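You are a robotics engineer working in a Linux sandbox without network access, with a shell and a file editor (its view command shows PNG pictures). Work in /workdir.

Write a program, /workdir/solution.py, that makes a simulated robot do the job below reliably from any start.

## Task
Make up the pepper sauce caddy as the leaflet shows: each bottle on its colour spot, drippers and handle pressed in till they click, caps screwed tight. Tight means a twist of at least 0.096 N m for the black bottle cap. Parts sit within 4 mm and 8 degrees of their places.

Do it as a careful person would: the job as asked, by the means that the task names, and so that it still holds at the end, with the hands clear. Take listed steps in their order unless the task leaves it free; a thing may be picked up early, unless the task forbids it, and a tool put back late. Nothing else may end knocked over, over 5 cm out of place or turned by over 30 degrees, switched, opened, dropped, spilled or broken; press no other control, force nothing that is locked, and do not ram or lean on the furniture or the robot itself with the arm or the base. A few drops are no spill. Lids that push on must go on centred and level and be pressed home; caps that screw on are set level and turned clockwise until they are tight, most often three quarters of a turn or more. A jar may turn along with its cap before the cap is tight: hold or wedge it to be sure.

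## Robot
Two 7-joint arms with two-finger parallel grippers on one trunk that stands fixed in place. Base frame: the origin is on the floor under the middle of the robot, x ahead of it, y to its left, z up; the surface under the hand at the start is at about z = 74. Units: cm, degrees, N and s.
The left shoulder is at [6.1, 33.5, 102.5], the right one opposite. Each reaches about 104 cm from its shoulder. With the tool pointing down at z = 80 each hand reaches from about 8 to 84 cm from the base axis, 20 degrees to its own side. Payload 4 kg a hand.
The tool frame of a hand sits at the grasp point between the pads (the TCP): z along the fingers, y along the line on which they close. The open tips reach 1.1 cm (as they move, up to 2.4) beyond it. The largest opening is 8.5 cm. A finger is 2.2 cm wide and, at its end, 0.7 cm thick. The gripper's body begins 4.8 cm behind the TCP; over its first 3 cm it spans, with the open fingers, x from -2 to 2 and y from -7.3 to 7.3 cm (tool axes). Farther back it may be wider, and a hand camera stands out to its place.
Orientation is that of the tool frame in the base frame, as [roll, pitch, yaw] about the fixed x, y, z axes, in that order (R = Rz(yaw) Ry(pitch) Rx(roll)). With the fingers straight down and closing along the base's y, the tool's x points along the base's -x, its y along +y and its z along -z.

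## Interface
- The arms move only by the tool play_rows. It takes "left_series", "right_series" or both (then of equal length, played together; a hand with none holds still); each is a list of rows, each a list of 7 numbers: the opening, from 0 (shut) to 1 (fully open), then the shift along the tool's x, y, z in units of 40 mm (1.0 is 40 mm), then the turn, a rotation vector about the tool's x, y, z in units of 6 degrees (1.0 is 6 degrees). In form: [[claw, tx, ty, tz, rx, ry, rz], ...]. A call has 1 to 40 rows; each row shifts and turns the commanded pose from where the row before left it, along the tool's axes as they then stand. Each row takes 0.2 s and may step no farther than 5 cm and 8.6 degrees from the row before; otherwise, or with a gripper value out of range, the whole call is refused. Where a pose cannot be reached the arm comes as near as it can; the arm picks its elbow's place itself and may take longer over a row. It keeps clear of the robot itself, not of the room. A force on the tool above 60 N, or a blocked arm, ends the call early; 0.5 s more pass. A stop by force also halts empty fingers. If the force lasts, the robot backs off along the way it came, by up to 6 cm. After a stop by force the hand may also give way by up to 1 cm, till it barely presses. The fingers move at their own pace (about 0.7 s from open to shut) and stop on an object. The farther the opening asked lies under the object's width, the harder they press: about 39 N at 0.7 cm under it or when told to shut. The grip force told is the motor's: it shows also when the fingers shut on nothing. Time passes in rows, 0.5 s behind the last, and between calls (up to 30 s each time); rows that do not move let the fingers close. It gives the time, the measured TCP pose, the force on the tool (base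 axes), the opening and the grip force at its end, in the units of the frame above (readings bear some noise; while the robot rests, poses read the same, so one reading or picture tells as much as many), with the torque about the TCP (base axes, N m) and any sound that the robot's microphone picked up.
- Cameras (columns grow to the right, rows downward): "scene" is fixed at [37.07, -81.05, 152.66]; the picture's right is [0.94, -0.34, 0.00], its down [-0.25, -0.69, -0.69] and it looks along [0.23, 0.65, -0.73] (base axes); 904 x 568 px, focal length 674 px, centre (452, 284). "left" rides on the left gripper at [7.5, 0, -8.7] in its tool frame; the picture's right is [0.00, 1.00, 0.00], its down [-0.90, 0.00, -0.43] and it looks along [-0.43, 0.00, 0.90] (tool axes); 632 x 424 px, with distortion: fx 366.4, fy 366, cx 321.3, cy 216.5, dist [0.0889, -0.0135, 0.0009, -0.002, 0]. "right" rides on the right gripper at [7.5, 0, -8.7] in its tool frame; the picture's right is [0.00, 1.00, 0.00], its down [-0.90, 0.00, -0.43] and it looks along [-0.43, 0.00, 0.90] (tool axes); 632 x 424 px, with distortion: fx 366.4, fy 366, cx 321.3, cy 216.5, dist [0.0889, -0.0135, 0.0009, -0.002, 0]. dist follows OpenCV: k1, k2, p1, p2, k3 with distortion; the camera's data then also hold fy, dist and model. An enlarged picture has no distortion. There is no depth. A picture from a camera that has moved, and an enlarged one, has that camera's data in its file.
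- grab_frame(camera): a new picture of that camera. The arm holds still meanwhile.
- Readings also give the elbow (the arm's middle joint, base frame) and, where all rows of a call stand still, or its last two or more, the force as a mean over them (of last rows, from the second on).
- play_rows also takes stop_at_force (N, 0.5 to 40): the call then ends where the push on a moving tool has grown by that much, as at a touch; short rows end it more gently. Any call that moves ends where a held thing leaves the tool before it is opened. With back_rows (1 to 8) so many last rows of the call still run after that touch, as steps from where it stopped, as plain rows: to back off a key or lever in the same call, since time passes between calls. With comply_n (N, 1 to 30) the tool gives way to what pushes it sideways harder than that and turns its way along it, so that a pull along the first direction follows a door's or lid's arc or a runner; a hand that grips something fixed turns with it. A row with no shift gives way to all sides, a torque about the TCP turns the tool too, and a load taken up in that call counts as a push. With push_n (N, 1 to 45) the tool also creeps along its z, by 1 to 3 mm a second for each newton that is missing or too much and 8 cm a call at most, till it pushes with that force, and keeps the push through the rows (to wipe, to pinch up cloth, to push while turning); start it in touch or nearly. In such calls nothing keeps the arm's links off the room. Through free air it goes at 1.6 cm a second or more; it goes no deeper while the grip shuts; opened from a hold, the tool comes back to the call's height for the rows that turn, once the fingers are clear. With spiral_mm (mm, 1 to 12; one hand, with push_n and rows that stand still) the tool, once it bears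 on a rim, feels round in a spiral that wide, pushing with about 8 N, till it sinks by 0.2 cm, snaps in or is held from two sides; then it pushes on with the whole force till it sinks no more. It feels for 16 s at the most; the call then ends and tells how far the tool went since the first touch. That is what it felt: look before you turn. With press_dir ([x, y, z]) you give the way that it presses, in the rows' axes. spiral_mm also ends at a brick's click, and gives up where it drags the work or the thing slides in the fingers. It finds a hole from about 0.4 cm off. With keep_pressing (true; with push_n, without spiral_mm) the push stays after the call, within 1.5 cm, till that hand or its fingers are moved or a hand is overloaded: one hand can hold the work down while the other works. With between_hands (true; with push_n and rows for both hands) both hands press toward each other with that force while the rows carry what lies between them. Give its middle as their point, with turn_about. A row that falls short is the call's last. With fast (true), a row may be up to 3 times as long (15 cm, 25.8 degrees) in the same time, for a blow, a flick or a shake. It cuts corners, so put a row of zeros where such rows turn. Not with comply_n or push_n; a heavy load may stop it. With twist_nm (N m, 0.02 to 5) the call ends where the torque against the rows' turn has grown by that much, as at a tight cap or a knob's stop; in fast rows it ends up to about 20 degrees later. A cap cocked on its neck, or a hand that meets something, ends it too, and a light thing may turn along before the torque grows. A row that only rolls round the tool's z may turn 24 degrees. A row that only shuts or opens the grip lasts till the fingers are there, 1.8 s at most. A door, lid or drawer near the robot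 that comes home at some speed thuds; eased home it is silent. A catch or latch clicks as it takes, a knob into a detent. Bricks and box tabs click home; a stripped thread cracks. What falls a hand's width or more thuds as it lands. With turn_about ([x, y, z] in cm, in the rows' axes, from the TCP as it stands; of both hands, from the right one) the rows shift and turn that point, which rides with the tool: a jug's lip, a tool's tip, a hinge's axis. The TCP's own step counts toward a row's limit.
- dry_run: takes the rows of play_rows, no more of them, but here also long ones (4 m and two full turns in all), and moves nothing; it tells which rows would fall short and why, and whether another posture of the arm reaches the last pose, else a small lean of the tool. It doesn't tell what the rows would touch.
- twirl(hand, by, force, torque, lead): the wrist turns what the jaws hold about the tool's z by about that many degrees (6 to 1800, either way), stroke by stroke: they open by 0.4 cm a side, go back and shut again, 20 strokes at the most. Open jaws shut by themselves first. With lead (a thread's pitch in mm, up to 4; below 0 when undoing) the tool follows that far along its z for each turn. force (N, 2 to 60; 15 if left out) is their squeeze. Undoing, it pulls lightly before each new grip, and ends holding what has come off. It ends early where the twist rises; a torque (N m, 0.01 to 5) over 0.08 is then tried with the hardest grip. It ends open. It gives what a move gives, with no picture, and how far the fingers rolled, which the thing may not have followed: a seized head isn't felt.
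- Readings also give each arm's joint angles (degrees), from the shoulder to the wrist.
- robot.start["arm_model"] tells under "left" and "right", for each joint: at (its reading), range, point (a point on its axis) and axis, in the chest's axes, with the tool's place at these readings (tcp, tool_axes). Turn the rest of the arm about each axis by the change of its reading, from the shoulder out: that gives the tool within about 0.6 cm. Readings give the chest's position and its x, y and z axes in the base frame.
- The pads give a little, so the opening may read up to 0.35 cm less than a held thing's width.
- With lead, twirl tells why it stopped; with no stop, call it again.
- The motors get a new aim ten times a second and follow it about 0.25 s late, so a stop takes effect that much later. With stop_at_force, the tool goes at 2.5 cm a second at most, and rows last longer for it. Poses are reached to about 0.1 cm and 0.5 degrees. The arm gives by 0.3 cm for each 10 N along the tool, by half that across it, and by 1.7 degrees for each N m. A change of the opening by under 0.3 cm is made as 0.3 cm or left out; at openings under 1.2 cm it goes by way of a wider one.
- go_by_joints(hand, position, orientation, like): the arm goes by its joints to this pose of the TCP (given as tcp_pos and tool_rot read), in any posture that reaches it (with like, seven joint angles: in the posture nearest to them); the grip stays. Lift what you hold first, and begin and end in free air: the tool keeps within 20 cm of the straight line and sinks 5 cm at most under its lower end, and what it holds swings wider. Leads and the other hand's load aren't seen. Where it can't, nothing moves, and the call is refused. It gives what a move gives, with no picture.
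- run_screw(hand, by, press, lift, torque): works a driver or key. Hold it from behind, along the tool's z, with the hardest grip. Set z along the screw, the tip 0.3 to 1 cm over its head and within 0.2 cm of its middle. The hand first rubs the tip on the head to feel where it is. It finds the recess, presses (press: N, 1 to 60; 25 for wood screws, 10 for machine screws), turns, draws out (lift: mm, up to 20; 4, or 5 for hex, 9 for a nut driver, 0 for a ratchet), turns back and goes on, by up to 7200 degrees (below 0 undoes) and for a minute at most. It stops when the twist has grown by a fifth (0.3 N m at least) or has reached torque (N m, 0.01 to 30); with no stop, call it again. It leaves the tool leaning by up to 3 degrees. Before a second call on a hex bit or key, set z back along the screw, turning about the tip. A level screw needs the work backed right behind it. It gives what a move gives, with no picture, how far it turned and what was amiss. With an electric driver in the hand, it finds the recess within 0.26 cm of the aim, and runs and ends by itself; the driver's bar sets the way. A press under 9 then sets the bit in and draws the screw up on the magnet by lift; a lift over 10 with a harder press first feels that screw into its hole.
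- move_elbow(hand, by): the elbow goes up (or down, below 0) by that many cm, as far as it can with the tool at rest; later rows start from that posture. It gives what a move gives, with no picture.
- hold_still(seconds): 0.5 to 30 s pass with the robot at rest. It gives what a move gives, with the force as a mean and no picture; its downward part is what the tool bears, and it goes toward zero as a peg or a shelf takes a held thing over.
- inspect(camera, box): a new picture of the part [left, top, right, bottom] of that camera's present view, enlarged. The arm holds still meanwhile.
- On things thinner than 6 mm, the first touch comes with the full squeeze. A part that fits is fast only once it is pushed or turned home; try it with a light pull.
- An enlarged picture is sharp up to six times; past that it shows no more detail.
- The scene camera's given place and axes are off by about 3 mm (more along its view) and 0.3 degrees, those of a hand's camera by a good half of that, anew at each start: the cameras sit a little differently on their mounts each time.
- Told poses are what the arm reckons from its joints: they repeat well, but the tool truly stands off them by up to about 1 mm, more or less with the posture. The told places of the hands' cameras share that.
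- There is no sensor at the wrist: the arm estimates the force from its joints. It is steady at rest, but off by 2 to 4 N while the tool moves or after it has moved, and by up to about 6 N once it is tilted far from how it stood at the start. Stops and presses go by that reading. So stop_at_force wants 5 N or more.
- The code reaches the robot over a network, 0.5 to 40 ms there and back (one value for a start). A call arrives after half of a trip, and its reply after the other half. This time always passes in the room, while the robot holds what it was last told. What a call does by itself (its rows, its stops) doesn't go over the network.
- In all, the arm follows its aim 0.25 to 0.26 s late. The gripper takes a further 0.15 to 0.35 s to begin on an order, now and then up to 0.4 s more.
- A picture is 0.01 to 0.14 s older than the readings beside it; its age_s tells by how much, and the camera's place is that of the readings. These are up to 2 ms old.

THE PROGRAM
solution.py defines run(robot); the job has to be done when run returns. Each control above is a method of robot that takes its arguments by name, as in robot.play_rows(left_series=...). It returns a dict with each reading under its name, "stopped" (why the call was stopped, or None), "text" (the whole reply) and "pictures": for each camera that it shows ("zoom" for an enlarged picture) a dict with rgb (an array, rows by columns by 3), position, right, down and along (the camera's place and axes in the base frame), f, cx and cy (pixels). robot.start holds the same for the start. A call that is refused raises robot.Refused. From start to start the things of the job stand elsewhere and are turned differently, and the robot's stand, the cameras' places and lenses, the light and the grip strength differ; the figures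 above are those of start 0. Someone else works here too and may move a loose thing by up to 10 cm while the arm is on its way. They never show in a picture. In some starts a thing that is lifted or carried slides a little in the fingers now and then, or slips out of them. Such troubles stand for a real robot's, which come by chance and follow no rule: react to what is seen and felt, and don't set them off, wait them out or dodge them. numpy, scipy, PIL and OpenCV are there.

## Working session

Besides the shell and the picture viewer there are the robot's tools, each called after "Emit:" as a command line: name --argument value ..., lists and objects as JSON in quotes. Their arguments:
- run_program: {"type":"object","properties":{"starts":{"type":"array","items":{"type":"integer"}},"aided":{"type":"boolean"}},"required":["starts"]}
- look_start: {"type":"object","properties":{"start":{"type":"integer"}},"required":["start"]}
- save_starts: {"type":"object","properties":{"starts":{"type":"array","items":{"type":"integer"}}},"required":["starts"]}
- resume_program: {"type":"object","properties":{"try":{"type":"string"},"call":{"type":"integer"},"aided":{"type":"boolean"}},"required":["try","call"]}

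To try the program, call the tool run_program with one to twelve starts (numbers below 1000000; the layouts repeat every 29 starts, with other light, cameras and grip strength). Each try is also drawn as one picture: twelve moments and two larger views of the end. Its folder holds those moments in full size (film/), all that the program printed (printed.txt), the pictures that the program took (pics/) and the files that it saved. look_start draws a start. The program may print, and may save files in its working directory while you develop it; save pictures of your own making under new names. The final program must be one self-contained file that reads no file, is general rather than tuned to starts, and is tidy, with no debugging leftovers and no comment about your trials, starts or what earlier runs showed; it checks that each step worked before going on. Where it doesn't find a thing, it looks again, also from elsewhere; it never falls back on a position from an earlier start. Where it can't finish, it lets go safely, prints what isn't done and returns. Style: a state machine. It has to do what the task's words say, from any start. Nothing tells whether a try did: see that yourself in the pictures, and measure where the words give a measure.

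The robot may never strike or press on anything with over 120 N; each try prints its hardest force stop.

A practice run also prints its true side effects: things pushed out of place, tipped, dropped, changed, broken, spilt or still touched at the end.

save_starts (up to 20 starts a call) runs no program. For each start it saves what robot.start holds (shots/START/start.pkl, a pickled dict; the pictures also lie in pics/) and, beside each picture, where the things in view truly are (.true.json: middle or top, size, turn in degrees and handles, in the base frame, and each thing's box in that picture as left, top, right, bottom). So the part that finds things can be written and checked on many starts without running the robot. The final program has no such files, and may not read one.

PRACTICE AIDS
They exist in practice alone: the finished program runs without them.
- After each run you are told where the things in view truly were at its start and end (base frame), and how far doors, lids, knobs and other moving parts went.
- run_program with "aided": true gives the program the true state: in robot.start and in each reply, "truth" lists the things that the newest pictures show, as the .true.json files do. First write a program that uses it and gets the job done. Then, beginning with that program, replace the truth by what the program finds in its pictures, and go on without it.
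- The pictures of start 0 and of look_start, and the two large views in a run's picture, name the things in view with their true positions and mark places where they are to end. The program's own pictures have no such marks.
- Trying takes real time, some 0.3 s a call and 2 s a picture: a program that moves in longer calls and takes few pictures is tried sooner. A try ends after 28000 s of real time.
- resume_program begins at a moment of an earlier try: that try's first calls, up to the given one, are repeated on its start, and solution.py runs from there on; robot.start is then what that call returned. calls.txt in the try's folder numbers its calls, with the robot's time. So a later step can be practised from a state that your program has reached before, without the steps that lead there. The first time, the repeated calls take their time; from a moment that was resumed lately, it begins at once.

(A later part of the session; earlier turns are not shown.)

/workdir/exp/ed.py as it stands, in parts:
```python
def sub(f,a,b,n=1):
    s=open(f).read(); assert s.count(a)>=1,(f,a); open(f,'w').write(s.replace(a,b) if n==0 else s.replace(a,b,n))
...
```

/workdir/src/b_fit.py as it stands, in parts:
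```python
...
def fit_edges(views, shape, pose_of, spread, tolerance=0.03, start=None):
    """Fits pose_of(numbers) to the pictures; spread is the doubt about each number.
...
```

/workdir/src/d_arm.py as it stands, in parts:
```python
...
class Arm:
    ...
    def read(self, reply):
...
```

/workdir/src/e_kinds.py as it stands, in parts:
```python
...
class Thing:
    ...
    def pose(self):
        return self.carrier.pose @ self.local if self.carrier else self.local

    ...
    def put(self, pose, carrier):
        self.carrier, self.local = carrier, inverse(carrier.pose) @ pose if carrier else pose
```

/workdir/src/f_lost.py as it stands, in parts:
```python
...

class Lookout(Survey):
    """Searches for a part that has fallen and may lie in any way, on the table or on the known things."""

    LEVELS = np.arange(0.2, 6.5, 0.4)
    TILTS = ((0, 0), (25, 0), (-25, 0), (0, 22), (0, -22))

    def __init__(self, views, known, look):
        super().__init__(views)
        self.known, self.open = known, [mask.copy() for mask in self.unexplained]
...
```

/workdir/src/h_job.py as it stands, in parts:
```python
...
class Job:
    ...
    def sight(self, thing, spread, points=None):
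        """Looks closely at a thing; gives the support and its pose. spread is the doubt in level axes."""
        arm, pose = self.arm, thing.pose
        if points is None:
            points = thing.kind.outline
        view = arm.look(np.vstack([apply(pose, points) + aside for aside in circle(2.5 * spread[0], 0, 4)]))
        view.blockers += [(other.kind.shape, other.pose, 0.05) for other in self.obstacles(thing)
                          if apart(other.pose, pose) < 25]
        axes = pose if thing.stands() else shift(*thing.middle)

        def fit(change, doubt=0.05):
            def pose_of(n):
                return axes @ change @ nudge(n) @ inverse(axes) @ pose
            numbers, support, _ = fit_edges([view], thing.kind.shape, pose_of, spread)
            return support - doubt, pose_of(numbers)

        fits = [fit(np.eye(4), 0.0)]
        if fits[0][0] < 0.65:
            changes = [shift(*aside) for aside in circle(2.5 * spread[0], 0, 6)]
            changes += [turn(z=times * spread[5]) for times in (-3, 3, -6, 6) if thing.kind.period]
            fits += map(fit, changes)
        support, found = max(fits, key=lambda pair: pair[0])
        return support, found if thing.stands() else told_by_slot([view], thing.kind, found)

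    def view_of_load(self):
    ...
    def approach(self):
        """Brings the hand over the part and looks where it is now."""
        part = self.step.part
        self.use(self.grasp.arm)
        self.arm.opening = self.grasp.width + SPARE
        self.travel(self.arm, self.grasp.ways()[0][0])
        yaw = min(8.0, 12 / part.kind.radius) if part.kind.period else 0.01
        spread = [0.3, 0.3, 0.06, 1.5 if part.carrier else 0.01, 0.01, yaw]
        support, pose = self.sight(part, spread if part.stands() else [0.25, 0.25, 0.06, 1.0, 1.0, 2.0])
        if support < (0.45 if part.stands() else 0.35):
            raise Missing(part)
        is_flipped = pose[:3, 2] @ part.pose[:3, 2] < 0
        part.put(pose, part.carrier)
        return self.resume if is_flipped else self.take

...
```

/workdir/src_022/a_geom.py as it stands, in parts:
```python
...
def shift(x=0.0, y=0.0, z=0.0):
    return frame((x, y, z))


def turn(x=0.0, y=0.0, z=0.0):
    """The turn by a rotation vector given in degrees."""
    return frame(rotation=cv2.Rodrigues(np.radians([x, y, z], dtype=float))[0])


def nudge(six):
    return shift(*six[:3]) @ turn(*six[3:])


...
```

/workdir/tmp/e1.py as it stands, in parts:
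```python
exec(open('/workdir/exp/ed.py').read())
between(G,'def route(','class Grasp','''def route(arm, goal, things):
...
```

```bash
cd /workdir; cat exp/ed.py; cat src/d_arm.py; cat src/g_plan.py
```

```text
def sub(f,a,b,n=1):
    s=open(f).read(); assert s.count(a)>=1,(f,a); open(f,'w').write(s.replace(a,b) if n==0 else s.replace(a,b,n))
def between(f,a,b,new):
    s=open(f).read(); i=s.index(a); j=s.index(b,i) if b else len(s); open(f,'w').write(s[:i]+new+s[j:])
A,B,C,D,K,F,G,J=['/workdir/src/'+n for n in 'a_geom.py b_fit.py c_shapes.py d_arm.py e_kinds.py f_find.py g_plan.py h_job.py'.split()]
DEV='/workdir/exp/dev.py'


# ----------------------------------------------------------------------------
# One arm with its gripper and camera
# ----------------------------------------------------------------------------

TABLE = 74.0
FULL_OPENING = 8.5
GIVE = 0.055            # cm by which the arm is sent deeper than it stands, for each N of a push
DOWN = turn(y=180)


class Trouble(Exception):
    """A step did not work."""


class Blocked(Trouble):
    """A way is barred; nothing has moved."""


def upright(yaw, pitch=0.0, roll=0.0):
    """The turn of a tool that points down; pitch swings the fingers toward the camera's side."""
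    return turn(z=yaw) @ turn(x=roll, y=pitch) @ DOWN


def split(pose):
    """A tool's turn as its lean (a level rotation vector) and its yaw."""
    axis = np.cross(Z, -pose[:3, 2])
    tilt = unit(axis) * np.degrees(np.arctan2(norm(axis), -pose[2, 2]))
    return tilt, heading(turn(*-tilt) @ pose @ DOWN)


def line(start, end, step=4.0, spin=None):
    """The poses after start on the straight way to end, in steps of at most step cm."""
    (tilt_a, yaw_a), (tilt_b, yaw_b) = split(start), split(end)
    yaw = wrap(yaw_b - yaw_a)
    if spin is not None:
        yaw = spin + wrap(yaw - spin)
    way, tilt = end[:3, 3] - start[:3, 3], tilt_b - tilt_a
    angle = np.hypot(yaw, norm(tilt)) * (1 + max(norm(tilt_a), norm(tilt_b)) / 300)
    count = int(np.ceil(max(norm(way) / step, angle / min(7.8, 4 * step), 1)))
    return [shift(*start[:3, 3] + share * way) @ turn(*tilt_a + share * tilt) @ upright(yaw_a + share * yaw)
            for share in np.arange(1, count + 1) / count]


def through(poses, step):
    return [pose for a, b in zip(poses, poses[1:]) for pose in line(a, b, step)]


class Arm:
    def __init__(self, robot, side):
        self.robot, self.side = robot, side
        model = robot.start["arm_model"][side]
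        chest = frame(robot.start["chest position"], np.array(robot.start["chest axes"]).T)
        joints = apply(chest, model["point"] + [model["tcp"]])
        self.shoulder = joints[1]
        self.upper, self.fore, self.hand = norm(np.diff(joints[[1, 3, 5, 7]], axis=0))
        self.reach = self.upper + self.fore - 1.3
        self.roll_sense = np.sign(np.dot(model["axis"][6], model["tool_axes"][2]))
        self.outward = np.sign(self.shoulder[1])
        self.clicks = 0
        self.read(robot.start)
        self.aim, self.opening = self.pose, min(self.width, FULL_OPENING)
        self.lens = View(robot.start["pictures"][side])
        self.camera, self.mount = inverse(self.pose) @ self.lens.told, np.eye(4)
        self.held, self.held_width = None, 0.0

    def read(self, reply):
        self.pose = frame(reply[self.side + "_tcp_pos"],
                          Rotation.from_euler("xyz", reply[self.side + "_tool_rot"], degrees=True).as_matrix())
        self.width = reply[self.side + "_gripper_width"]
        self.twist = reply[self.side + "_ft_torque"][2]
        self.joints = reply[self.side + "_joint angles"]
        self.stopped = reply["stopped"]
        self.clicks += reply["text"].count("snap")

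    def call(self, control, **arguments):
        try:
            reply = getattr(self.robot, control)(**arguments)
        except self.robot.Refused as refusal:
            raise Trouble(f"{control} was refused: {refusal}") from refusal
        if self.side + "_tcp_pos" in reply:
            self.read(reply)
        return reply

    # Reach

    def wrist(self, pose):
        return pose[..., :3, 3] - self.hand * pose[..., :3, 2]

    def posture(self, pose):
        """With the elbow up: the stretch (cm), the upper arm's rise, the forearm's heading, the wrist's bend,
        its twist (zero with the camera away from the elbow) and the forearm's roll (zero with the hand bent down)."""
        way = self.wrist(pose) - self.shoulder
        stretch, ahead, side = norm(way), unit(way), unit(np.cross(Z, way))
        along = np.minimum(self.upper, (self.upper ** 2 - self.fore ** 2 + stretch ** 2) / (2 * stretch))[..., None]
        upper = along * ahead + np.sqrt(self.upper ** 2 - along ** 2) * np.cross(ahead, side)
        fore, (x, y, z) = unit(way - upper), np.moveaxis(pose[..., :3, :3], -1, 0)
        return stretch, *np.degrees([np.arctan2(upper[..., 2], dot(upper, np.cross(side, Z))),
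                                     np.arctan2(way[..., 1], way[..., 0]), np.arccos(dot(fore, z)),
                                     np.arctan2(dot(fore, y), dot(fore, x)),
                                     np.arctan2(dot(z, side), dot(z, np.cross(side, fore)))])

    def strain(self, pose):
        """How awkward a pose is, or each of several: zero if easy, infinite if out of reach."""
        stretch, rise, _, bend, twist, roll = self.posture(pose)
        across = -np.minimum(self.outward * pose[..., 1, 3], self.outward * self.wrist(pose)[..., 1])
        beyond = np.array([(stretch - self.reach + 4) / 3, (37 - stretch) / 3, (rise - 72) / 10, (bend - 98) / 10,
                           (abs(twist) - 100) / 35, (abs(roll) - 70) / 25, (across - 24) / 7])
        cost = (np.maximum(beyond, 0) ** 2).sum(0) + (np.maximum(40 - bend, 0) / 12) ** 2
        return np.where(beyond.max(0) < 1.3, cost, np.inf)[()]

    def within_reach(self, pose):
        """The pose, drawn toward the shoulder as far as the arm needs."""
        for _ in range(40):
            stretch, _, _, bend, _, _ = self.posture(pose)
            if stretch < self.reach + 0.2 and bend < 111:
                break
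            pose = shift(*0.5 * unit((self.shoulder - self.wrist(pose))[:2])) @ pose
        return pose

    def spin_to(self, pose):
        """About how far the tool has to yaw to get there without passing the wrist's stop."""
        bearing = self.posture(self.pose)[2]
        _, _, new_bearing, _, new_twist, _ = self.posture(pose)
        return new_twist + self.roll_sense * self.joints[6] + wrap(new_bearing - bearing)

    # Moves

    def miss(self):
        """How far the tool stands from where it was sent (cm, degrees)."""
        off = inverse(self.aim) @ self.pose
        return float(norm(off[:3, 3])), float(norm(rotation_vector(off)))

    def rows(self, path):
        steps = [inverse(a) @ b for a, b in zip([self.aim] + path, path)]
        return [[float(v) for v in (self.opening / FULL_OPENING, *s[:3, 3] / 4, *rotation_vector(s) / 6)]
                for s in steps]

    def can_follow(self, path):
        """Whether the robot finds nearly all of a path in reach and clear of its other arm."""
        rows = self.rows(path[::-(len(path) // 40 + 1)][::-1])
        short = re.search(r"fall short: row ([\d, ]+)", self.call("dry_run", **{self.side + "_series": rows})["text"])
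        return not short or short[1].count(",") < 2

    def follow(self, path, **options):
        """Plays the poses as rows. Tells whether the call ran to its end."""
        rows = self.rows(path)
        self.aim = path[-1]
        for first in range(0, len(rows), 40):
            self.call("play_rows", **{self.side + "_series": rows[first:first + 40]}, **options)
            if self.stopped or "push_n" in options:
                self.aim = self.pose
            if self.has_lost_load():
                raise Trouble(f"the {self.held.kind.name} slipped out of the fingers")
            if self.stopped:
                return False
        return True

    def go(self, path, **options):
        """Follows a path through free air to its end."""
        for _ in range(3):
            if not self.follow(path, **options):
                raise Trouble(f"the {self.side} arm was stopped: {self.stopped}")
            distance, angle = self.miss()
            if distance < 0.25 and angle < 1.2:
                return
            self.aim, path = self.pose, line(self.pose, path[-1], 1.0)
            if distance > 3 or angle > 10:
                break
        if distance > 0.6 or angle > 3:
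            raise Trouble(f"the {self.side} arm fell short by {distance:.1f} cm and {angle:.0f} degrees")

    def move(self, pose, step=3.0, **options):
        self.go(line(self.aim, pose, step), **options)

    def withdraw(self, pose):
        """Goes toward a pose as far as the arm can."""
        self.follow(line(self.aim, self.within_reach(pose), 1.2))
        self.aim = self.pose

    def unwind(self, pose):
        """Goes to a pose by the joints, into the posture with the upper arm ahead and the elbow up."""
        angles = Rotation.from_matrix(pose[:3, :3]).as_euler("xyz", degrees=True)
        self.call("go_by_joints", hand=self.side, position=pose[:3, 3].tolist(), orientation=angles.tolist(),
                  like=[0, 25, 0, 80, 0, 80, float(-self.roll_sense * self.posture(pose)[4])])
        self.aim = self.pose

    def settle(self, pose, points, tolerance=0.035):
        """Corrects the aim until points that ride with the tool are level with their places at this pose."""
        self.move(pose, 1.0)
        for _ in range(5):
            now = apply(self.pose, points)
            if norm((apply(pose, points) - now)[:, :2]).max() < tolerance:
                return
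            centre = shift(*now.mean(0))
            error = numbers_of(inverse(centre) @ pose @ inverse(self.pose) @ centre)
            self.follow([centre @ nudge(0.8 * error) @ inverse(centre) @ self.aim])

    def set_opening(self, width):
        self.opening = float(np.clip(width, 0, FULL_OPENING))
        self.follow([self.aim])

    def bear_down(self, force, path):
        """Presses straight down along a path and keeps the push."""
        self.follow(path, push_n=float(force), press_dir=(-Z @ self.pose[:3, :3]).tolist(), keep_pressing=True)

    def ease_off(self, force):
        self.follow(line(self.aim, shift(z=GIVE * force) @ self.aim, 1.0))
        self.aim = self.pose

    def push_down(self, force):
        self.bear_down(force, [self.aim] * 7)
        self.ease_off(force)

    def has_lost_load(self):
        return self.held is not None and self.width < self.held_width - 0.45

    # Pictures

    def covered(self, view):
        """Marks what this hand and its load hide in a view."""
        view.blockers.append((fingers_cover(self.width), self.pose, 0.15))
        if self.held:
            view.blockers.append((self.held.kind.shape, self.held.pose, 0.1))
        return view

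    def look(self, points=None):
        """A picture from the hand; given points, it is enlarged round them."""
        if points is None:
            picture = self.call("grab_frame", camera=self.side)["pictures"][self.side]
        else:
            self.lens.pose, size = self.pose @ self.camera @ self.mount, self.lens.size
            pixels = np.clip(self.lens.project(points), 0, size)
            half = np.clip(((np.ptp(pixels, axis=0) + 16) / size).max(), 1 / 6, 1) * size / 2
            middle = np.clip((pixels.min(0) + pixels.max(0)) / 2, half, size - half)
            box = [int(v) for v in (*middle - half, *middle + half)]
            picture = self.call("inspect", camera=self.side, box=box)["pictures"]["zoom"]
        return self.covered(View(picture, self.mount))

    def calibrate(self):
        """Finds how the camera truly sits on its mount from the fingers in its first picture."""
        view = View(self.robot.start["pictures"][self.side])
        fits = [fit_edges([view], fingers_shape(self.width), lambda n: view.told @ inverse(self.camera @ nudge(n)),
                          [0.17, 0.17, 0.25, 0.17, 0.17, 0.17], 0.02, [*guess, 0, 0, 0])
                for guess in [0 * Z, *mirrored(0.2, 0.2, 0.35)]]
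        numbers, support, _ = max(fits, key=lambda fit: fit[1])
        if support > 0.5:
            self.mount = nudge(numbers)
        return self.covered(View(self.robot.start["pictures"][self.side], self.mount))


# ----------------------------------------------------------------------------
# Grips and ways that keep clear of the things on the table
# ----------------------------------------------------------------------------

STANDOFF = 6.0          # the hand looks at a thing from this far behind its grip
SPARE = 2.0             # the fingers open this much wider than a thing to take it
LET_GO = 1.4            # and this much to leave it
EASY_REACH = 63.0       # level distance from a shoulder up to which the hand can stand upright


def gaps(points, things, most):
    """How far each point is from the nearest thing, or most if that is less."""
    found = np.full(points.shape[:-1], most, float)
    for thing in things:
        pose, kind = thing.pose, thing.kind
        local = (points - pose[:3, 3]) @ pose[:3, :3]
        near = (norm(local[..., :2]) < kind.radius + found) & (local[..., 2] < kind.height + found)
        if near.any():
            found[near] = np.minimum(found[near], kind.shape.distance(local[near]))
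    return found


def hand_gaps(pose, width, things):
    """How far the hand is from the things, and how far over the table."""
    balls = hand_balls(round(width, 1))
    points, radii = apply(pose, balls[:, :3]), balls[:, 3]
    return (gaps(points, things, radii + 4) - radii).min(), (points[:, 2] - radii).min() - TABLE


def hand_clearance(pose, width, things):
    """The gap round a hand that may come as near to the table as it likes, short of touching it."""
    gap, height = hand_gaps(pose, width, things)
    return gap if height > 0.12 else 0.0


def part_clearance(kind, pose, things):
    return gaps(apply(pose, kind.skin), things, 4).min()


def clearance(arm, pose, things):
    """The smallest gap round a hand and its load in a pose."""
    room = min(hand_gaps(pose, max(arm.width, arm.opening), things))
    if not arm.held:
        return room
    kind, load = arm.held.kind, pose @ arm.held.local
    return min(room, part_clearance(kind, load, things), apply(load, kind.outline)[:, 2].min() - TABLE)


def crowding(gap):
    return np.inf if gap < 0.12 else (max(0.0, 1.5 - gap) / 0.7) ** 2


def headroom(arm, goal, things):
    """The tool's height at which it passes over the loose things near its way, even if they were moved."""
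    way = np.linspace(arm.aim[:2, 3], goal[:2, 3], 20)
    tops = [thing.kind.height for thing in things if thing.carrier is None and thing.kind.grips
            and norm(way - thing.pose[:2, 3]).min() < 18]
    hanging = finger_tip(arm.opening)
    if arm.held:
        hanging = goal[2, 3] - apply(goal @ arm.held.local, arm.held.kind.outline)[:, 2].min()
    return TABLE + max(tops, default=0) + 1.0 + hanging


def across(arm, start, end, step, spin):
    """The straight way; where the wrist would come straight on it, the hand stands upright half way."""
    way = np.array(line(start, end, 1.0, spin))
    if arm.posture(way)[3].min() > 20:
        return line(start, end, step, spin)
    middle = shift(*way[len(way) // 2, :3, 3]) @ upright(split(way[len(way) // 2])[1])
    return line(start, middle, step, spin / 2) + line(middle, end, step, spin / 2)


def route(arm, goal, things):
    """The lowest clear way to a pose: up, across and down; up and down at a slant only where it has to be."""
    def clear(path, needed):
        return all(clearance(arm, pose, things) >= needed for pose in path)

    def above(pose, height, asides):
        needed = min(clearance(arm, pose, things), 1) - 0.3
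        tops = (arm.within_reach(shift(*aside[:2], height - pose[2, 3]) @ pose) for aside in asides)
        return next((top for top in tops if clear([top], 2.2) and clear(line(pose, top, 1.5), needed)), None)

    start, step, spin = arm.aim, 3.0 if arm.held else 4.0, arm.spin_to(goal)
    at_ends = min(clearance(arm, start, things), clearance(arm, goal, things), 1)
    if apart(start, goal) < 1.5 and abs(spin) < 10 and clear(line(start, goal, 1.0), at_ends - 0.3):
        return line(start, goal, step)
    lowest = max(start[2, 3], goal[2, 3])
    if apart(start, goal) > 8:
        lowest = max(lowest, headroom(arm, goal, things))
    for asides in ([0 * Z], [0 * Z, *circle(8, 0, 8)]):
        for height in np.arange(lowest, TABLE + 42, 1.5):
            up, over = above(start, height, asides), above(goal, height, asides)
            if up is not None and over is not None and clear(across(arm, up, over, 2.0, spin), 2.2):
                return [*line(start, up, step), up, *across(arm, up, over, step, spin), over, *line(over, goal, step)]
    raise Blocked(f"no clear way for the {arm.side} hand")


class Grasp:
    """A way to take a thing: the tool's poses from the look to the grip, and from there until it is free."""

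    def __init__(self, arm, thing, grip):
        self.arm, self.thing, self.grip, self.width = arm, thing, grip.pose, grip.width

    def is_like(self, other):
        off = inverse(self.grip) @ other.grip
        return (self.arm is other.arm and self.thing is other.thing
                and norm(off[:3, 3]) < 1.5 and norm(rotation_vector(off)) < 9)

    def ways(self):
        thing = self.thing
        if thing.kind is SHORT and thing.carrier:
            return self.under_the_handle()
        at = thing.pose @ self.grip
        way_in, lifted = [at @ shift(z=-STANDOFF), at], shift(z=1.5) @ at
        return way_in, [thing.pose @ shift(z=3.0) @ self.grip] if thing.stands() else [lifted, lifted @ shift(z=-4.0)]

    def under_the_handle(self):
        """The short divider stands so near the handle that the hand has to lean away from that."""
        rack = self.thing.carrier.pose
        plate = inverse(rack) @ self.thing.pose
        plate = shift(plate[0, 3], 0, RACK_FLOOR) @ turn(z=180 * round(heading(plate) / 180))

        def leaning(angle, about, lift=0.0):
            return rack @ shift(z=about + lift) @ turn(x=angle) @ shift(z=-about) @ plate @ self.grip

        return ([leaning(20, 3.2) @ shift(z=-STANDOFF), leaning(20, 3.2), leaning(7.5, 1.0)],
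                [leaning(10, 1.0, 0.5), leaning(16, 1.0, 1.0), leaning(22, 1.0, 1.8), leaning(22, 1.0, 4.0)])

    def slant(self, pose):
        """The cost of the hand's lean while the thing is in that pose."""
        return (lean(pose @ self.grip) / (11 if self.thing.kind is CAP else 21)) ** 2

    def strain(self):
        thing, (way_in, way_out) = self.thing, self.ways()
        camera_over_short_end = thing.kind is SHORT and thing.stands() and self.grip[0, 3] * self.grip[0, 0] > 0
        return (max(self.arm.strain(pose) for pose in way_in + way_out) + self.slant(thing.pose)
                + 4 * camera_over_short_end)

    def crowding(self, things):
        thing, (way_in, way_out) = self.thing, self.ways()
        others = [other for other in things if other is not thing]
        poses = [pose for a, b in zip(way_in, way_in[1:]) for pose in line(a, b, 2.0)] + way_in[:1]
        gap = min([hand_clearance(pose, self.width + SPARE, others) for pose in poses]
                  + [hand_clearance(pose, self.width, others) for pose in way_in[-1:] + way_out])
        rising = np.outer(np.arange(0, 14, 1.5), Z)[:, None] + apply(way_out[-1] @ inverse(self.grip), thing.kind.skin)
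        if crowding(gap) == np.inf or not thing.stands() and gaps(rising, others, 1).min() < 0.9:
            return np.inf
        eye, sight = (way_in[0] @ self.arm.camera)[:3, 3], apply(thing.pose, thing.kind.outline)
        hidden = np.any([other.kind.shape.hides(apply(inverse(other.pose), sight), apply(inverse(other.pose), eye))
                         for other in others if other is not thing.carrier and apart(other.pose, thing.pose) < 20]
                        + [np.zeros(len(sight), bool)], 0)
        return crowding(gap) + 6 * hidden.mean()


def reach_cost(distance):
    return (np.maximum(0, np.abs(distance - 52) - 4) / 5) ** 2


def places(kind, attitude, spots, things):
    """A part's poses on each spot of the table, turned every way, and the room that it has there."""
    corners = apply(attitude, kind.outline)
    patch = lattice(*np.linspace(corners.min(0), corners.max(0), 7).T[:2], [1.0])
    frames = np.array([[shift(*spot)] for spot in spots]) @ [turn(z=yaw) for yaw in range(0, 360, 30)]
    frames = frames.reshape(-1, 4, 4)
    points = frames[:, None, :3, 3] + patch @ frames[:, :3, :3].transpose(0, 2, 1)
    return frames @ attitude, gaps(points, things, 8).min(1)


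def places_for_caddy(caddy, arms, things):
    """Seats on the table, and costs that are low where it is clear and both hands reach with ease."""
    seats, room = places(CADDY, np.eye(4), lattice(range(36, 68, 2), range(-16, 17, 2), [TABLE]), things)
    far = norm(seats[:, None, :2, 3] - [arm.shoulder[:2] for arm in arms]).max(1)
    costs = reach_cost(far) + norm(seats[:, :3, 3] - caddy.pose[:3, 3]) / 20 + (np.maximum(0, 3 - room) / 1.2) ** 2
    return seats, np.where((far < EASY_REACH - 1) & (room > 1.2), costs, np.inf)


def places_for_part(part, rest, levers, arms, things, tried):
    """Seats on the table for a part to stand, or to lie as rest says, and their costs.

    It should be easy to take from there, if lying by one of the levers, and it should not be left as it was before."""
    spots = lattice(range(36, 76, 3), range(-45, 46, 3), [TABLE])
    seats, room = places(part.kind, rest.pose if rest else np.eye(4), spots, things)
    far = norm(seats[:, None, :2, 3] - [arm.shoulder[:2] for arm in arms]).min(1)
    costs = reach_cost(far)
    if rest:
        costs = costs / 4 + np.min([arm.strain(seats @ lever.pose) for arm, lever in levers], 0, initial=np.inf)
    costs += norm(seats[:, :3, 3] - part.pose[:3, 3]) / 20 + (np.maximum(0, 8 - room) / 2.5) ** 2
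    for pose in tried:
        costs += 8 * (norm(seats[:, :3, 3] - pose[:3, 3]) < 10) * (seats[:, :3, 2] @ pose[:3, 2] > 0.95)
    return seats, np.where(room > 2, costs, np.inf)


def cheapest(options, first_cost, further_cost):
    """The option with the least sum of two costs, and that sum; the dearer cost is reckoned only where needed."""
    best, least = None, np.inf
    for cost, option in sorted(((first_cost(o), o) for o in options), key=lambda pair: pair[0]):
        if cost >= least:
            break
        cost += further_cost(option)
        if cost < least:
            best, least = option, cost
    return best, least


def viewpoint(arm, target, pose, distance):
    """The tool's pose, turned as given, from which its camera looks at a point from that far."""
    camera = pose @ arm.camera
    return shift(*np.array(target) - distance * camera[:3, 2] - camera[:3, 3]) @ pose


def lookouts(arms, point, things):
    """Hands and poses from which a place on the table is seen, over the fingers and from different sides."""
    def cost(arm, pose):
        if arm.strain(pose) == np.inf:
            return np.inf
        eye = (pose @ arm.camera)[:3, 3]
        hidden = [t.kind.shape.hides(apply(inverse(t.pose), point + circle(3, 0.5)), apply(inverse(t.pose), eye))
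                  for t in things]
        return (arm.strain(pose) + crowding(clearance(arm, pose, things) - 2) + 4 * np.any(hidden, 0).mean()
                + norm(eye - point) / 10 + 5 * (arm is not arms[0]))

    options = [(arm, viewpoint(arm, point + 5 * (pose @ arm.camera)[:3, 1], pose, distance))
               for arm in arms for yaw in range(0, 360, 20) for distance in (36, 44, 52)
               for pose in ([turn(z=yaw) @ frame(rotation=arm.aim[:3, :3])] if arm.held else
                            [upright(yaw, pitch) for pitch in range(-15, 46, 15)])]
    costs = np.array([cost(*option) for option in options])
    sights = unit(np.array([(pose @ arm.camera)[:3, 3] for arm, pose in options]) - point)
    for _ in range(8):
        best = costs.argmin()
        if costs[best] < np.inf:
            yield options[best]
        unlike = norm(sights - sights[best])
        costs += np.where(unlike < 0.15, np.inf, 6 * np.exp(-(unlike / 0.4) ** 2))


def plan_drag(part, arms, things):
    """The arm, the pose of its shut fingers on top of a part, and the shift that brings the part into the open."""
    kind, skin = part.kind, apply(part.pose, part.kind.skin)
    body = apply(part.pose, kind.body)

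    def merit(way):
        passing = gaps(np.linspace(0, way, 9)[:, None] + skin + 0.2 * Z, things, 4).min(1)
        room = gaps((skin + way) * [1, 1, 0] + (TABLE + 0.2) * Z, things, 4).min()
        far = min(norm((part.middle + way - arm.shoulder)[:2]) for arm in arms)
        scraping = max(0, min(passing[0], 0.3) - passing.min() - 0.2)
        rolling = 0 if kind.period == 180 else norm(np.cross(way, part.pose[:3, 2]))
        moved = Thing(kind, shift(*way) @ part.pose)
        _, taking = cheapest([Grasp(arm, moved, grip) for grip in moved.grips() for arm in arms],
                             Grasp.strain, lambda grasp: grasp.crowding(things))
        return room - 10 * scraping - (norm(way) + abs(far - 52)) / 8 - rolling / 2 - min(taking, 40) / 4

    way = max((way for length in (4, 7, 10) for way in circle(length, 0, 16)), key=merit)

    def strain(option):
        arm, pose = option
        return (max(arm.strain(pose), arm.strain(shift(*way) @ pose)) + (lean(pose) / 21) ** 2
                + norm(apply(pose, finger_tip(1.1) * Z)[:2] - body.mean(0)[:2]))

    def crowded(option):
        return crowding(min(hand_clearance(shift(*by) @ option[1], 1.1, things) for by in (0 * Z, way / 2, way, 4 * Z)))

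    poses = [shift(*point[:2], skin[:, 2].max()) @ upright(yaw, pitch) @ shift(z=-finger_tip(1.1))
             for point in body for yaw in range(0, 360, 30) for pitch in (0, -20, 20, 35, 50)]
    best, _ = cheapest(itertools.product(arms, poses), strain, crowded)
    if best is None:
        raise Trouble(f"the {kind.name} lies out of reach")
    return (*best, way)
```

```bash
cd /workdir; for s in 147 152 155; do echo "=== $s"; awk '/== short divider/{p=1} /== brown bottle/{p=0} p' runs/025_start$s/log.txt | cut -c1-230 | head -60; done
```

```text
=== 147
[73 118s] plan == short divider: left lean 10 at [67.68 26.19]
[76 122s]    #10 see short divider sup 0.58 [ 0.07  0.01 -0.13  0.14 -0.    0.08] true short dar d[0.12 0.08 0.13] yaw-1 tilt0
[80 132s] take w 0.81 g 38.8 F [-1.   0.9 -0.5]
[83 137s]    #11 load short divider sup 0.61 [ -1.15   0.03   1.41  -0.48 -15.62   0.46] true short dar d[-0.05 -0.24 -2.13] yaw-0 tilt21
[83 137s] TROUBLE the short divider has swung in the fingers 
[87 144s]    #12 load short divider sup 0.95 [-0.63  0.1   0.09 -0.3  -8.09 -0.64] true short dar d[ 0.16 -0.22 -0.53] yaw-0 tilt6
[90 150s]      play_rows {'stop_at_force': 9} off [ 0.12 -0.02  1.27] F [-1.4 -0.9  3.5] T [ 0.24 -0.13  0.01] w 0.81 | stopped in row 15 (left hand): the force on the tool changed by as much as was asked; the commanded pose now l
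[90 150s] set_down left [ 0.04  0.01  0.16  0.19 -0.2  -0.06] misses 0
[93 152s]    #13 see short divider sup 0.86 [ 0.01  0.03 -0.11  0.13 -0.38  0.03] true short dar d[0.07 0.11 0.11] yaw-0 tilt0
[93 152s] plan == short divider: left lean 0 at [51. 24.]
[96 155s]    #14 see short divider sup 0.80 [ 0.01  0.05 -0.05 -0.    0.   -0.08] true short dar d[0.05 0.11 0.05] yaw0 tilt0
[100 161s] take w 0.81 g 39.1 F [-0.6  0.2 -1.2]
[103 166s]    #15 load short divider sup 0.59 [ 0.12 -0.01 -0.09 -0.01  0.78  0.3 ] true short dar d[ 0.14  0.19 -0.09] yaw0 tilt0
[104 166s]    #16 see caddy sup 0.78 [-0.11  0.03 -0.01 -0.    0.   -0.03] true gift cadd d[ 0.04 -0.05  0.14] yaw0 tilt0
[108 171s]    #17 load short divider sup 0.66 [-0.04  0.03  0.07  0.02 -1.31 -0.11] true short dar d[ 0.15  0.09 -0.05] yaw0 tilt1
[108 171s] enter left [-0.05 -0.04  3.49 -0.09  1.63 -0.04] misses 0
[109 175s]      play_rows {'stop_at_force': 9} off [0.09 0.02 0.51] F [-2.5  0.8  1.2] T [-0.23 -0.33 -0.32] w 0.81 | stopped in row 18 (left hand): the force on the tool changed by as much as was asked; the commanded pose now lie
[109 175s] lower left [-0.01 -0.01  0.09 -0.09  1.03 -0.14] misses 0
[112 178s]    #18 see short divider sup 0.84 [-0.08  0.03 -0.09 -0.05 -0.04  0.52] true short dar d[0.08 0.   0.23] yaw-0 tilt0
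=== 152
[50 91s] plan == short divider: left lean 10 at [58.26 28.85]
[53 96s]    #5 see short divider sup 0.72 [ 0.02  0.05 -0.03 -0.03 -0.   -0.01] true short dar d[-0.    0.07  0.03] yaw-0 tilt0
[58 106s] take w 0.8 g 37.6 F [-0.3  1.2 -0.3]
[61 110s]    #6 load short divider sup 0.69 [-0.04  0.03  0.06  0.08 -0.28  0.22] true short dar d[0.02 0.08 0.01] yaw-0 tilt0
[62 110s]    #7 see caddy sup 0.77 [-0.07 -0.06 -0.    0.   -0.   -0.01] true gift cadd d[0.08 0.06 0.02] yaw0 tilt0
[68 117s]      play_rows {'stop_at_force': 7} off [ 0.1  -0.02  0.79] F [-1.9  0.9 -0.3] T [-0.19 -0.4   0.16] w 0.8 | stopped in row 8 (left hand): the force on the tool changed by as much as was asked; the commanded pose now lie
[68 117s] enter left [-0.03  0.06  4.37 -0.14 -0.58  0.05] misses 0
[70 118s]    #8 load short divider sup 0.71 [-0.04 -0.01  0.   -0.01 -0.08 -0.03] true short dar d[ 0.13  0.12 -0.05] yaw-0 tilt0
[71 118s]    #9 see caddy sup 0.80 [ 0.01  0.03  0.05  0.   -0.    0.01] true gift cadd d[ 0.11  0.07 -0.03] yaw-0 tilt0
[74 123s]      play_rows {'stop_at_force': 7} off [-0.01  0.    0.73] F [-0.4  0.8  0.6] T [-0.05 -0.21  0.27] w 0.8 | stopped in row 9 (left hand): the force on the tool changed by as much as was asked; the commanded pose now lie
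[74 123s] enter left [-0.04  0.04  4.36  0.06 -0.06  0.01] misses 1
[76 124s]    #10 load short divider sup 0.69 [0.02 0.01 0.02 0.05 0.47 0.05] true short dar d[0.1  0.1  0.04] yaw0 tilt0
[77 124s]    #11 see caddy sup 0.79 [-0.03  0.01 -0.06  0.   -0.   -0.01] true gift cadd d[0.1  0.1  0.03] yaw0 tilt0
[84 131s]      play_rows {'stop_at_force': 7} off [-0.02  0.    0.84] F [-1.1  0.1  0.6] T [-0.05 -0.34  0.1 ] w 0.8 | stopped in row 8 (left hand): the force on the tool changed by as much as was asked; the commanded pose now lie
[84 131s] enter left [-0.07  0.09  4.41  0.51  0.12 -0.04] misses 2
[85 132s] TROUBLE the short divider does not go in 
[89 137s]    #12 load short divider sup 0.79 [-0.05  0.03  0.07 -0.03 -0.52 -0.16] true short dar d[0.11 0.12 0.03] yaw0 tilt0
[91 143s]      play_rows {'stop_at_force': 9} off [0.05 0.07 0.83] F [-0.8 -0.6  2.1] T [ 0.06 -0.21  0.09] w 0.8 | stopped in row 21 (left hand): the force on the tool changed by as much as was asked; the commanded pose now lies 
[91 143s] set_down left [-0.06 -0.03 -0.07  0.02 -0.2   0.13] misses 0
[94 145s]    #13 see short divider sup 0.82 [-0.09 -0.03 -0.12  0.19 -0.09  0.12] true short dar d[0.04 0.13 0.12] yaw-0 tilt0
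[94 145s] plan == short divider: left lean 0 at [ 54. -12.]
[97 148s]    #14 see short divider sup 0.85 [-0.11 -0.01 -0.    0.    0.    0.22] true short dar d[0.01 0.14 0.  ] yaw-0 tilt0
[102 155s] take w 0.8 g 37.7 F [ 1.   1.5 -0.8]
[105 158s]    #15 load short divider sup 0.61 [-0.01  0.06 -0.08  0.04  0.01  0.01] true short dar d[ 0.09  0.11 -0.01] yaw0 tilt0
[106 158s]    #16 see caddy sup 0.80 [-0.    0.01  0.01  0.   -0.    0.  ] true gift cadd d[0.11 0.1  0.01] yaw0 tilt0
[114 166s]    #17 load short divider sup 0.71 [ 0.04 -0.01 -0.01 -0.01  0.2  -0.06] true short dar d[ 0.07  0.1  -0.04] yaw-0 tilt0
[114 166s] enter left [ 0.05 -0.03  3.66 -0.03  0.21  0.35] misses 3
[115 171s] lower left [ 0.02 -0.03  0.01 -0.03  0.31  0.45] misses 3
[118 174s]    #18 see short divider sup 0.88 [ 0.07 -0.03 -0.01  0.04 -0.21  0.19] true short dar d[0.08 0.12 0.02] yaw-0 tilt0
=== 155
[49 88s] plan == short divider: left lean 0 at [78.21 21.19]
[52 94s]    #5 see short divider sup 0.66 [ 0.17  0.17 -0.03  0.14 -0.    0.06] true short dar d[-0.08  0.08  0.03] yaw0 tilt0
[56 104s] take w 0.8 g 29.6 F [ 0.3  1.1 -1.5]
[59 108s]    #6 load short divider sup 0.60 [-0.    0.14 -0.13  0.09 -0.64  0.14] true short dar d[-0.02  0.14  0.11] yaw1 tilt0
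[60 108s]    #7 see caddy sup 0.78 [-0.08 -0.1  -0.   -0.    0.   -0.04] true gift cadd d[-0.07  0.13  0.02] yaw0 tilt0
[64 113s]      play_rows {'stop_at_force': 7} off [-0.02  0.1   0.81] F [ 1.6 -0.9  3.6] T [0.07 0.26 0.09] w 0.8 | stopped in row 5 (left hand): the force on the tool changed by as much as was asked; the commanded pose now lies o
[64 113s] enter left [-0.02  0.02  4.42  0.31  0.06  0.21] misses 0
[66 114s]    #8 load short divider sup 0.65 [ 0.01 -0.02  0.01 -0.01  0.07  0.07] true short dar d[-0.01  0.13  0.01] yaw0 tilt1
[67 114s]    #9 see caddy sup 0.78 [ 0.02 -0.03 -0.   -0.    0.    0.02] true gift cadd d[-0.08  0.1   0.02] yaw0 tilt0
[69 118s]      play_rows {'stop_at_force': 7} off [ 0.   -0.03  0.73] F [-0.8  1.1  1.6] T [-0.02  0.01 -0.01] w 0.8 | stopped in row 9 (left hand): the force on the tool changed by as much as was asked; the commanded pose now lie
[69 118s] enter left [ 0.05  0.04  4.32  0.01 -0.37 -0.38] misses 1
[71 119s]    #10 load short divider sup 0.64 [-0.04 -0.01 -0.    0.   -0.04  0.06] true short dar d[0.06 0.12 0.06] yaw1 tilt1
[72 119s]    #11 see caddy sup 0.79 [ 0.    0.05 -0.01 -0.    0.   -0.01] true gift cadd d[-0.04  0.13  0.03] yaw0 tilt0
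[79 126s]      play_rows {'stop_at_force': 7} off [ 0.01 -0.03  0.86] F [1.5 0.4 0.2] T [-0.09  0.38 -0.09] w 0.8 | stopped in row 8 (left hand): the force on the tool changed by as much as was asked; the commanded pose now lies o
[79 126s] enter left [-0.02  0.04  4.41 -0.09 -0.11 -0.23] misses 2
[80 127s] TROUBLE the short divider does not go in 
[84 133s]    #12 load short divider sup 0.82 [ 0.17  0.06 -0.06  0.06  0.2  -0.17] true short dar d[ 0.08  0.17 -0.05] yaw1 tilt1
[86 138s]      play_rows {'stop_at_force': 9} off [-0.09  0.03  1.02] F [1.8 0.2 2.4] T [-0.14  0.31  0.03] w 0.8 | stopped in row 18 (left hand): the force on the tool changed by as much as was asked; the commanded pose now lies 
[86 138s] set_down left [ 0.11  0.07  0.    0.26 -0.41  0.39] misses 0
[89 141s]    #13 see short divider sup 0.85 [ 0.09  0.06 -0.03 -0.1   0.    0.6 ] true short dar d[0.09 0.15 0.03] yaw0 tilt0
[89 141s] plan == short divider: left lean 10 at [54. 21.]
[92 143s]    #14 see short divider sup 0.84 [ 0.12  0.03 -0.06  0.   -0.    0.71] true short dar d[0.09 0.11 0.06] yaw0 tilt0
[96 150s] take w 0.8 g 29.9 F [ 0.5  2.1 -0.3]
[99 154s]    #15 load short divider sup 0.68 [-0.15  0.08 -0.02  0.45 -0.66  0.24] true short dar d[-0.    0.12  0.02] yaw0 tilt1
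[100 154s]    #16 see caddy sup 0.77 [-0.01 -0.03 -0.   -0.    0.    0.01] true gift cadd d[-0.07  0.12  0.03] yaw0 tilt0
[104 160s]      play_rows {'stop_at_force': 7} off [0.01 0.01 0.75] F [1.4 2.9 2. ] T [-0.44  0.27  0.08] w 0.8 | stopped in row 9 (left hand): the force on the tool changed by as much as was asked; the commanded pose now lies on 
[104 160s] enter left [ 0.04  0.03  4.4  -0.02  0.23  0.08] misses 3
[106 161s]    #17 load short divider sup 0.68 [-0.01  0.02 -0.   -0.02 -0.14  0.03] true short dar d[ 0.    0.13 -0.01] yaw0 tilt1
[107 161s]    #18 see caddy sup 0.76 [-0.02 -0.01  0.01 -0.    0.    0.01] true gift cadd d[-0.08  0.12  0.02] yaw0 tilt0
[111 166s]    #19 load short divider sup 0.69 [ 0.02 -0.01 -0.11  0.13  1.13 -0.16] true short dar d[-0.09  0.04 -0.07] yaw0 tilt0
[111 166s] enter left [-0.05 -0.06  3.68 -0.55  0.92  0.11] misses 4
[112 170s]      play_rows {'stop_at_force': 9} off [0.02 0.04 0.47] F [2.  0.2 1.4] T [0.01 0.42 0.  ] w 0.8 | stopped in row 19 (left hand): the force on the tool changed by as much as was asked; the commanded pose now lies on th
[112 170s] lower left [-0.08 -0.07  0.06 -0.55  0.92  0.11] misses 4
[115 173s]    #20 see short divider sup 0.89 [-0.01  0.01  0.07 -0.05 -0.45  0.4 ] true long pale d[ 0.01  0.13 -0.05] yaw-0 tilt0
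```

```bash
cd /workdir; cp -r src src_025; cat > tmp/e.py <<'E'
exec(open('/workdir/exp/ed.py').read())
LO='/workdir/src/f_lost.py'
sub(LO,'''class Lookout(Survey):''','''def any_attitude(view, part):
    """The support and the pose of a small round part that is about where it should be, but may lie in any way."""
    def fit(tilt, yaw):
        def pose_of(n):
            return shift(*part.middle) @ nudge(n) @ turn(z=yaw) @ turn(y=tilt) @ shift(*-part.kind.middle)
        numbers, support, _ = fit_edges([view], part.kind.shape, pose_of, [0.15, 0.15, 0.06, 7, 7, 7])
        return support - 0.2, pose_of(numbers)

    return max((fit(tilt, yaw) for tilt in range(0, 181, 30) for yaw in range(0, 360, 30 if tilt % 180 else 360)),
               key=lambda pair: pair[0])


class Lookout(Survey):''')
sub(J,'''            fits += map(fit, changes)
''','''            fits += map(fit, changes)
            if not thing.kind.period and not thing.carrier:
                fits.append(any_attitude(view, thing))
''')
sub(J,'''        is_flipped = pose[:3, 2] @ part.pose[:3, 2] < 0
        part.put(pose, part.carrier)
        return self.resume if is_flipped else self.take''','''        lies_otherwise = pose[:3, 2] @ part.pose[:3, 2] < 0.93
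        part.put(pose, part.carrier)
        return self.resume if lies_otherwise else self.take''')
E
python3 tmp/e.py; grep -n "" runs/025_start146/calls.txt | sed -n 222,240p | cut -c1-160; cat exp/drop.py exp/drops2.py; cat sm.py; cat build.py
```

```text
222:222 337.8 s play_rows
223:223 339.3 s play_rows
224:224 339.4 s dry_run
225:225 341.5 s play_rows
226:226 342.4 s play_rows
227:227 344.1 s play_rows
228:228 344.7 s dry_run
229:229 349.0 s play_rows
230:230 349.1 s grab_frame
231:231 349.1 s dry_run
232:232 355.5 s play_rows
233:233 355.5 s grab_frame
234:234 355.6 s dry_run
235:235 359.7 s play_rows
236:236 359.7 s grab_frame
237:237 359.8 s dry_run
238:238 365.0 s play_rows
239:239 365.0 s grab_frame
240:240 371.9 s dry_run

# ---- development only: forced drops
_RNG = None
def DROP(job, step): return None
_carry = Job.carry
def carry(self):
    k = DROP(self, self.step)
    if k is None or getattr(self.step, "dropped", 0) or self.step.is_detour: return _carry(self)
    self.step.dropped = 1; arm = self.arm
    path = route(arm, self.tool_over_seat(self.hover_height(self.seat_pose())), self.obstacles())
    if k: arm.follow(path[:k])
    part = arm.held; arm.opening = arm.width + 0.7; arm.held = None
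    arm.follow(path[k:k + 2] if k else [arm.aim] * 2)
    part.put(arm.pose @ part.local, None)
    log("FORCED DROP", k, "at", part.pose[:3, 3])
    raise Trouble(f"the {part.kind.name} was dropped")
Job.carry = carry
_init = Job.__init__
def _ji(self, robot):
    global _RNG, _SEED
    _SEED = int(robot.start["pictures"]["scene"]["rgb"][::7, ::7].sum() % 9973)
    _RNG = np.random.default_rng(_SEED); _init(self, robot)
Job.__init__ = _ji
ONLY = lambda s: s.kind in (CADDY, LONG, SHORT, HANDLE) or "brown" in s.name or "green" in s.name
def DROP(job, step):
    if step.kind is CADDY: return None
    chance = 0.0 if "bottle" in step.kind.name else 1.0 if step.kind is HANDLE else 0.5
    if _RNG.random() >= chance: return None
    return int(_RNG.choice([0, 1, 2, 3] if step.kind in (LONG, SHORT, HANDLE) else [0, 1, 2, 3, 5]))
"compact per-step summary of runs: sm.py prefix"
import sys,glob,re
for d in sorted(glob.glob(f'runs/{sys.argv[1]}*'),key=lambda s:(s[:8],int(s.split('start')[1].split('_')[0]))):
    out=[]; t=open(d+'/log.txt').read()
    for blk in re.split(r'\n(?=\[\d+ \d+s\] plan ==)',t)[1:]:
        m=re.match(r'.*plan == (\w+)(?: of the)? ?(\w*).*?: (\w)\w+ lean (\d+)',blk)
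        sup=[float(x) for x in re.findall(r'sup (\d\.\d+)',blk)]
        ent=len(re.findall(r'\] enter left',blk)); rolled=re.findall(r'rolled: ([\d]+)',blk); pushes=len(re.findall('push_n',blk))
        s=f"{m[1][:3]}{m[3]}{m[4] if m[4]!='0' else ''}"+(f" x{ent}" if ent>1 else '')+(f" s{min(sup):.2f}".replace('0.','.') if sup and min(sup)<.55 else '')+(f" r{'+'.join(rolled)}" if rolled else '')+(f" p{pushes}" if pushes>1 else '')
        for tr in re.findall(r'TROUBLE (.*)',blk): s+=f" [{tr[:48]}]"
        out.append(s)
    print(d[5:],'|'.join(out),re.findall(r'END.*',t))
"usage: build.py [dev files...]  -> solution.py (src/*.py, then the dev files)"
import glob,sys
parts=sorted(glob.glob('/workdir/src/[a-z]_*.py'))+sys.argv[1:]
open('/workdir/solution.py','w').write(''.join(open(p).read() for p in parts))
compile(open('/workdir/solution.py').read(),'solution.py','exec')
```

```bash
cd /workdir; python3 build.py exp/dev.py; timeout 500 python3 exp/fake.py 0 2>&1 | tail -5
```

```text
0 cad:l0/0.0/0.0->[ 42. -10.] lon:l0/0.6/0.4 sho:l0/0.1/2.2 bro:l12/0.3/0.0 gre:l0/0.0/0.0 yel:l0/0.0/0.0 red:l0/0.0/0.0 dri:r0/0.0/0.0 dri:r0/0.0/0.1 dri:r10/0.2/0.0 dri:r10/0.3/0.0 cap:r0/0.0/0.0 cap:r0/0.2/0.0 cap:r0/0.0/0.0 cap:r0/0.3/0.0 han:l20/1.3/0.0 rows 487s cpu 7
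```

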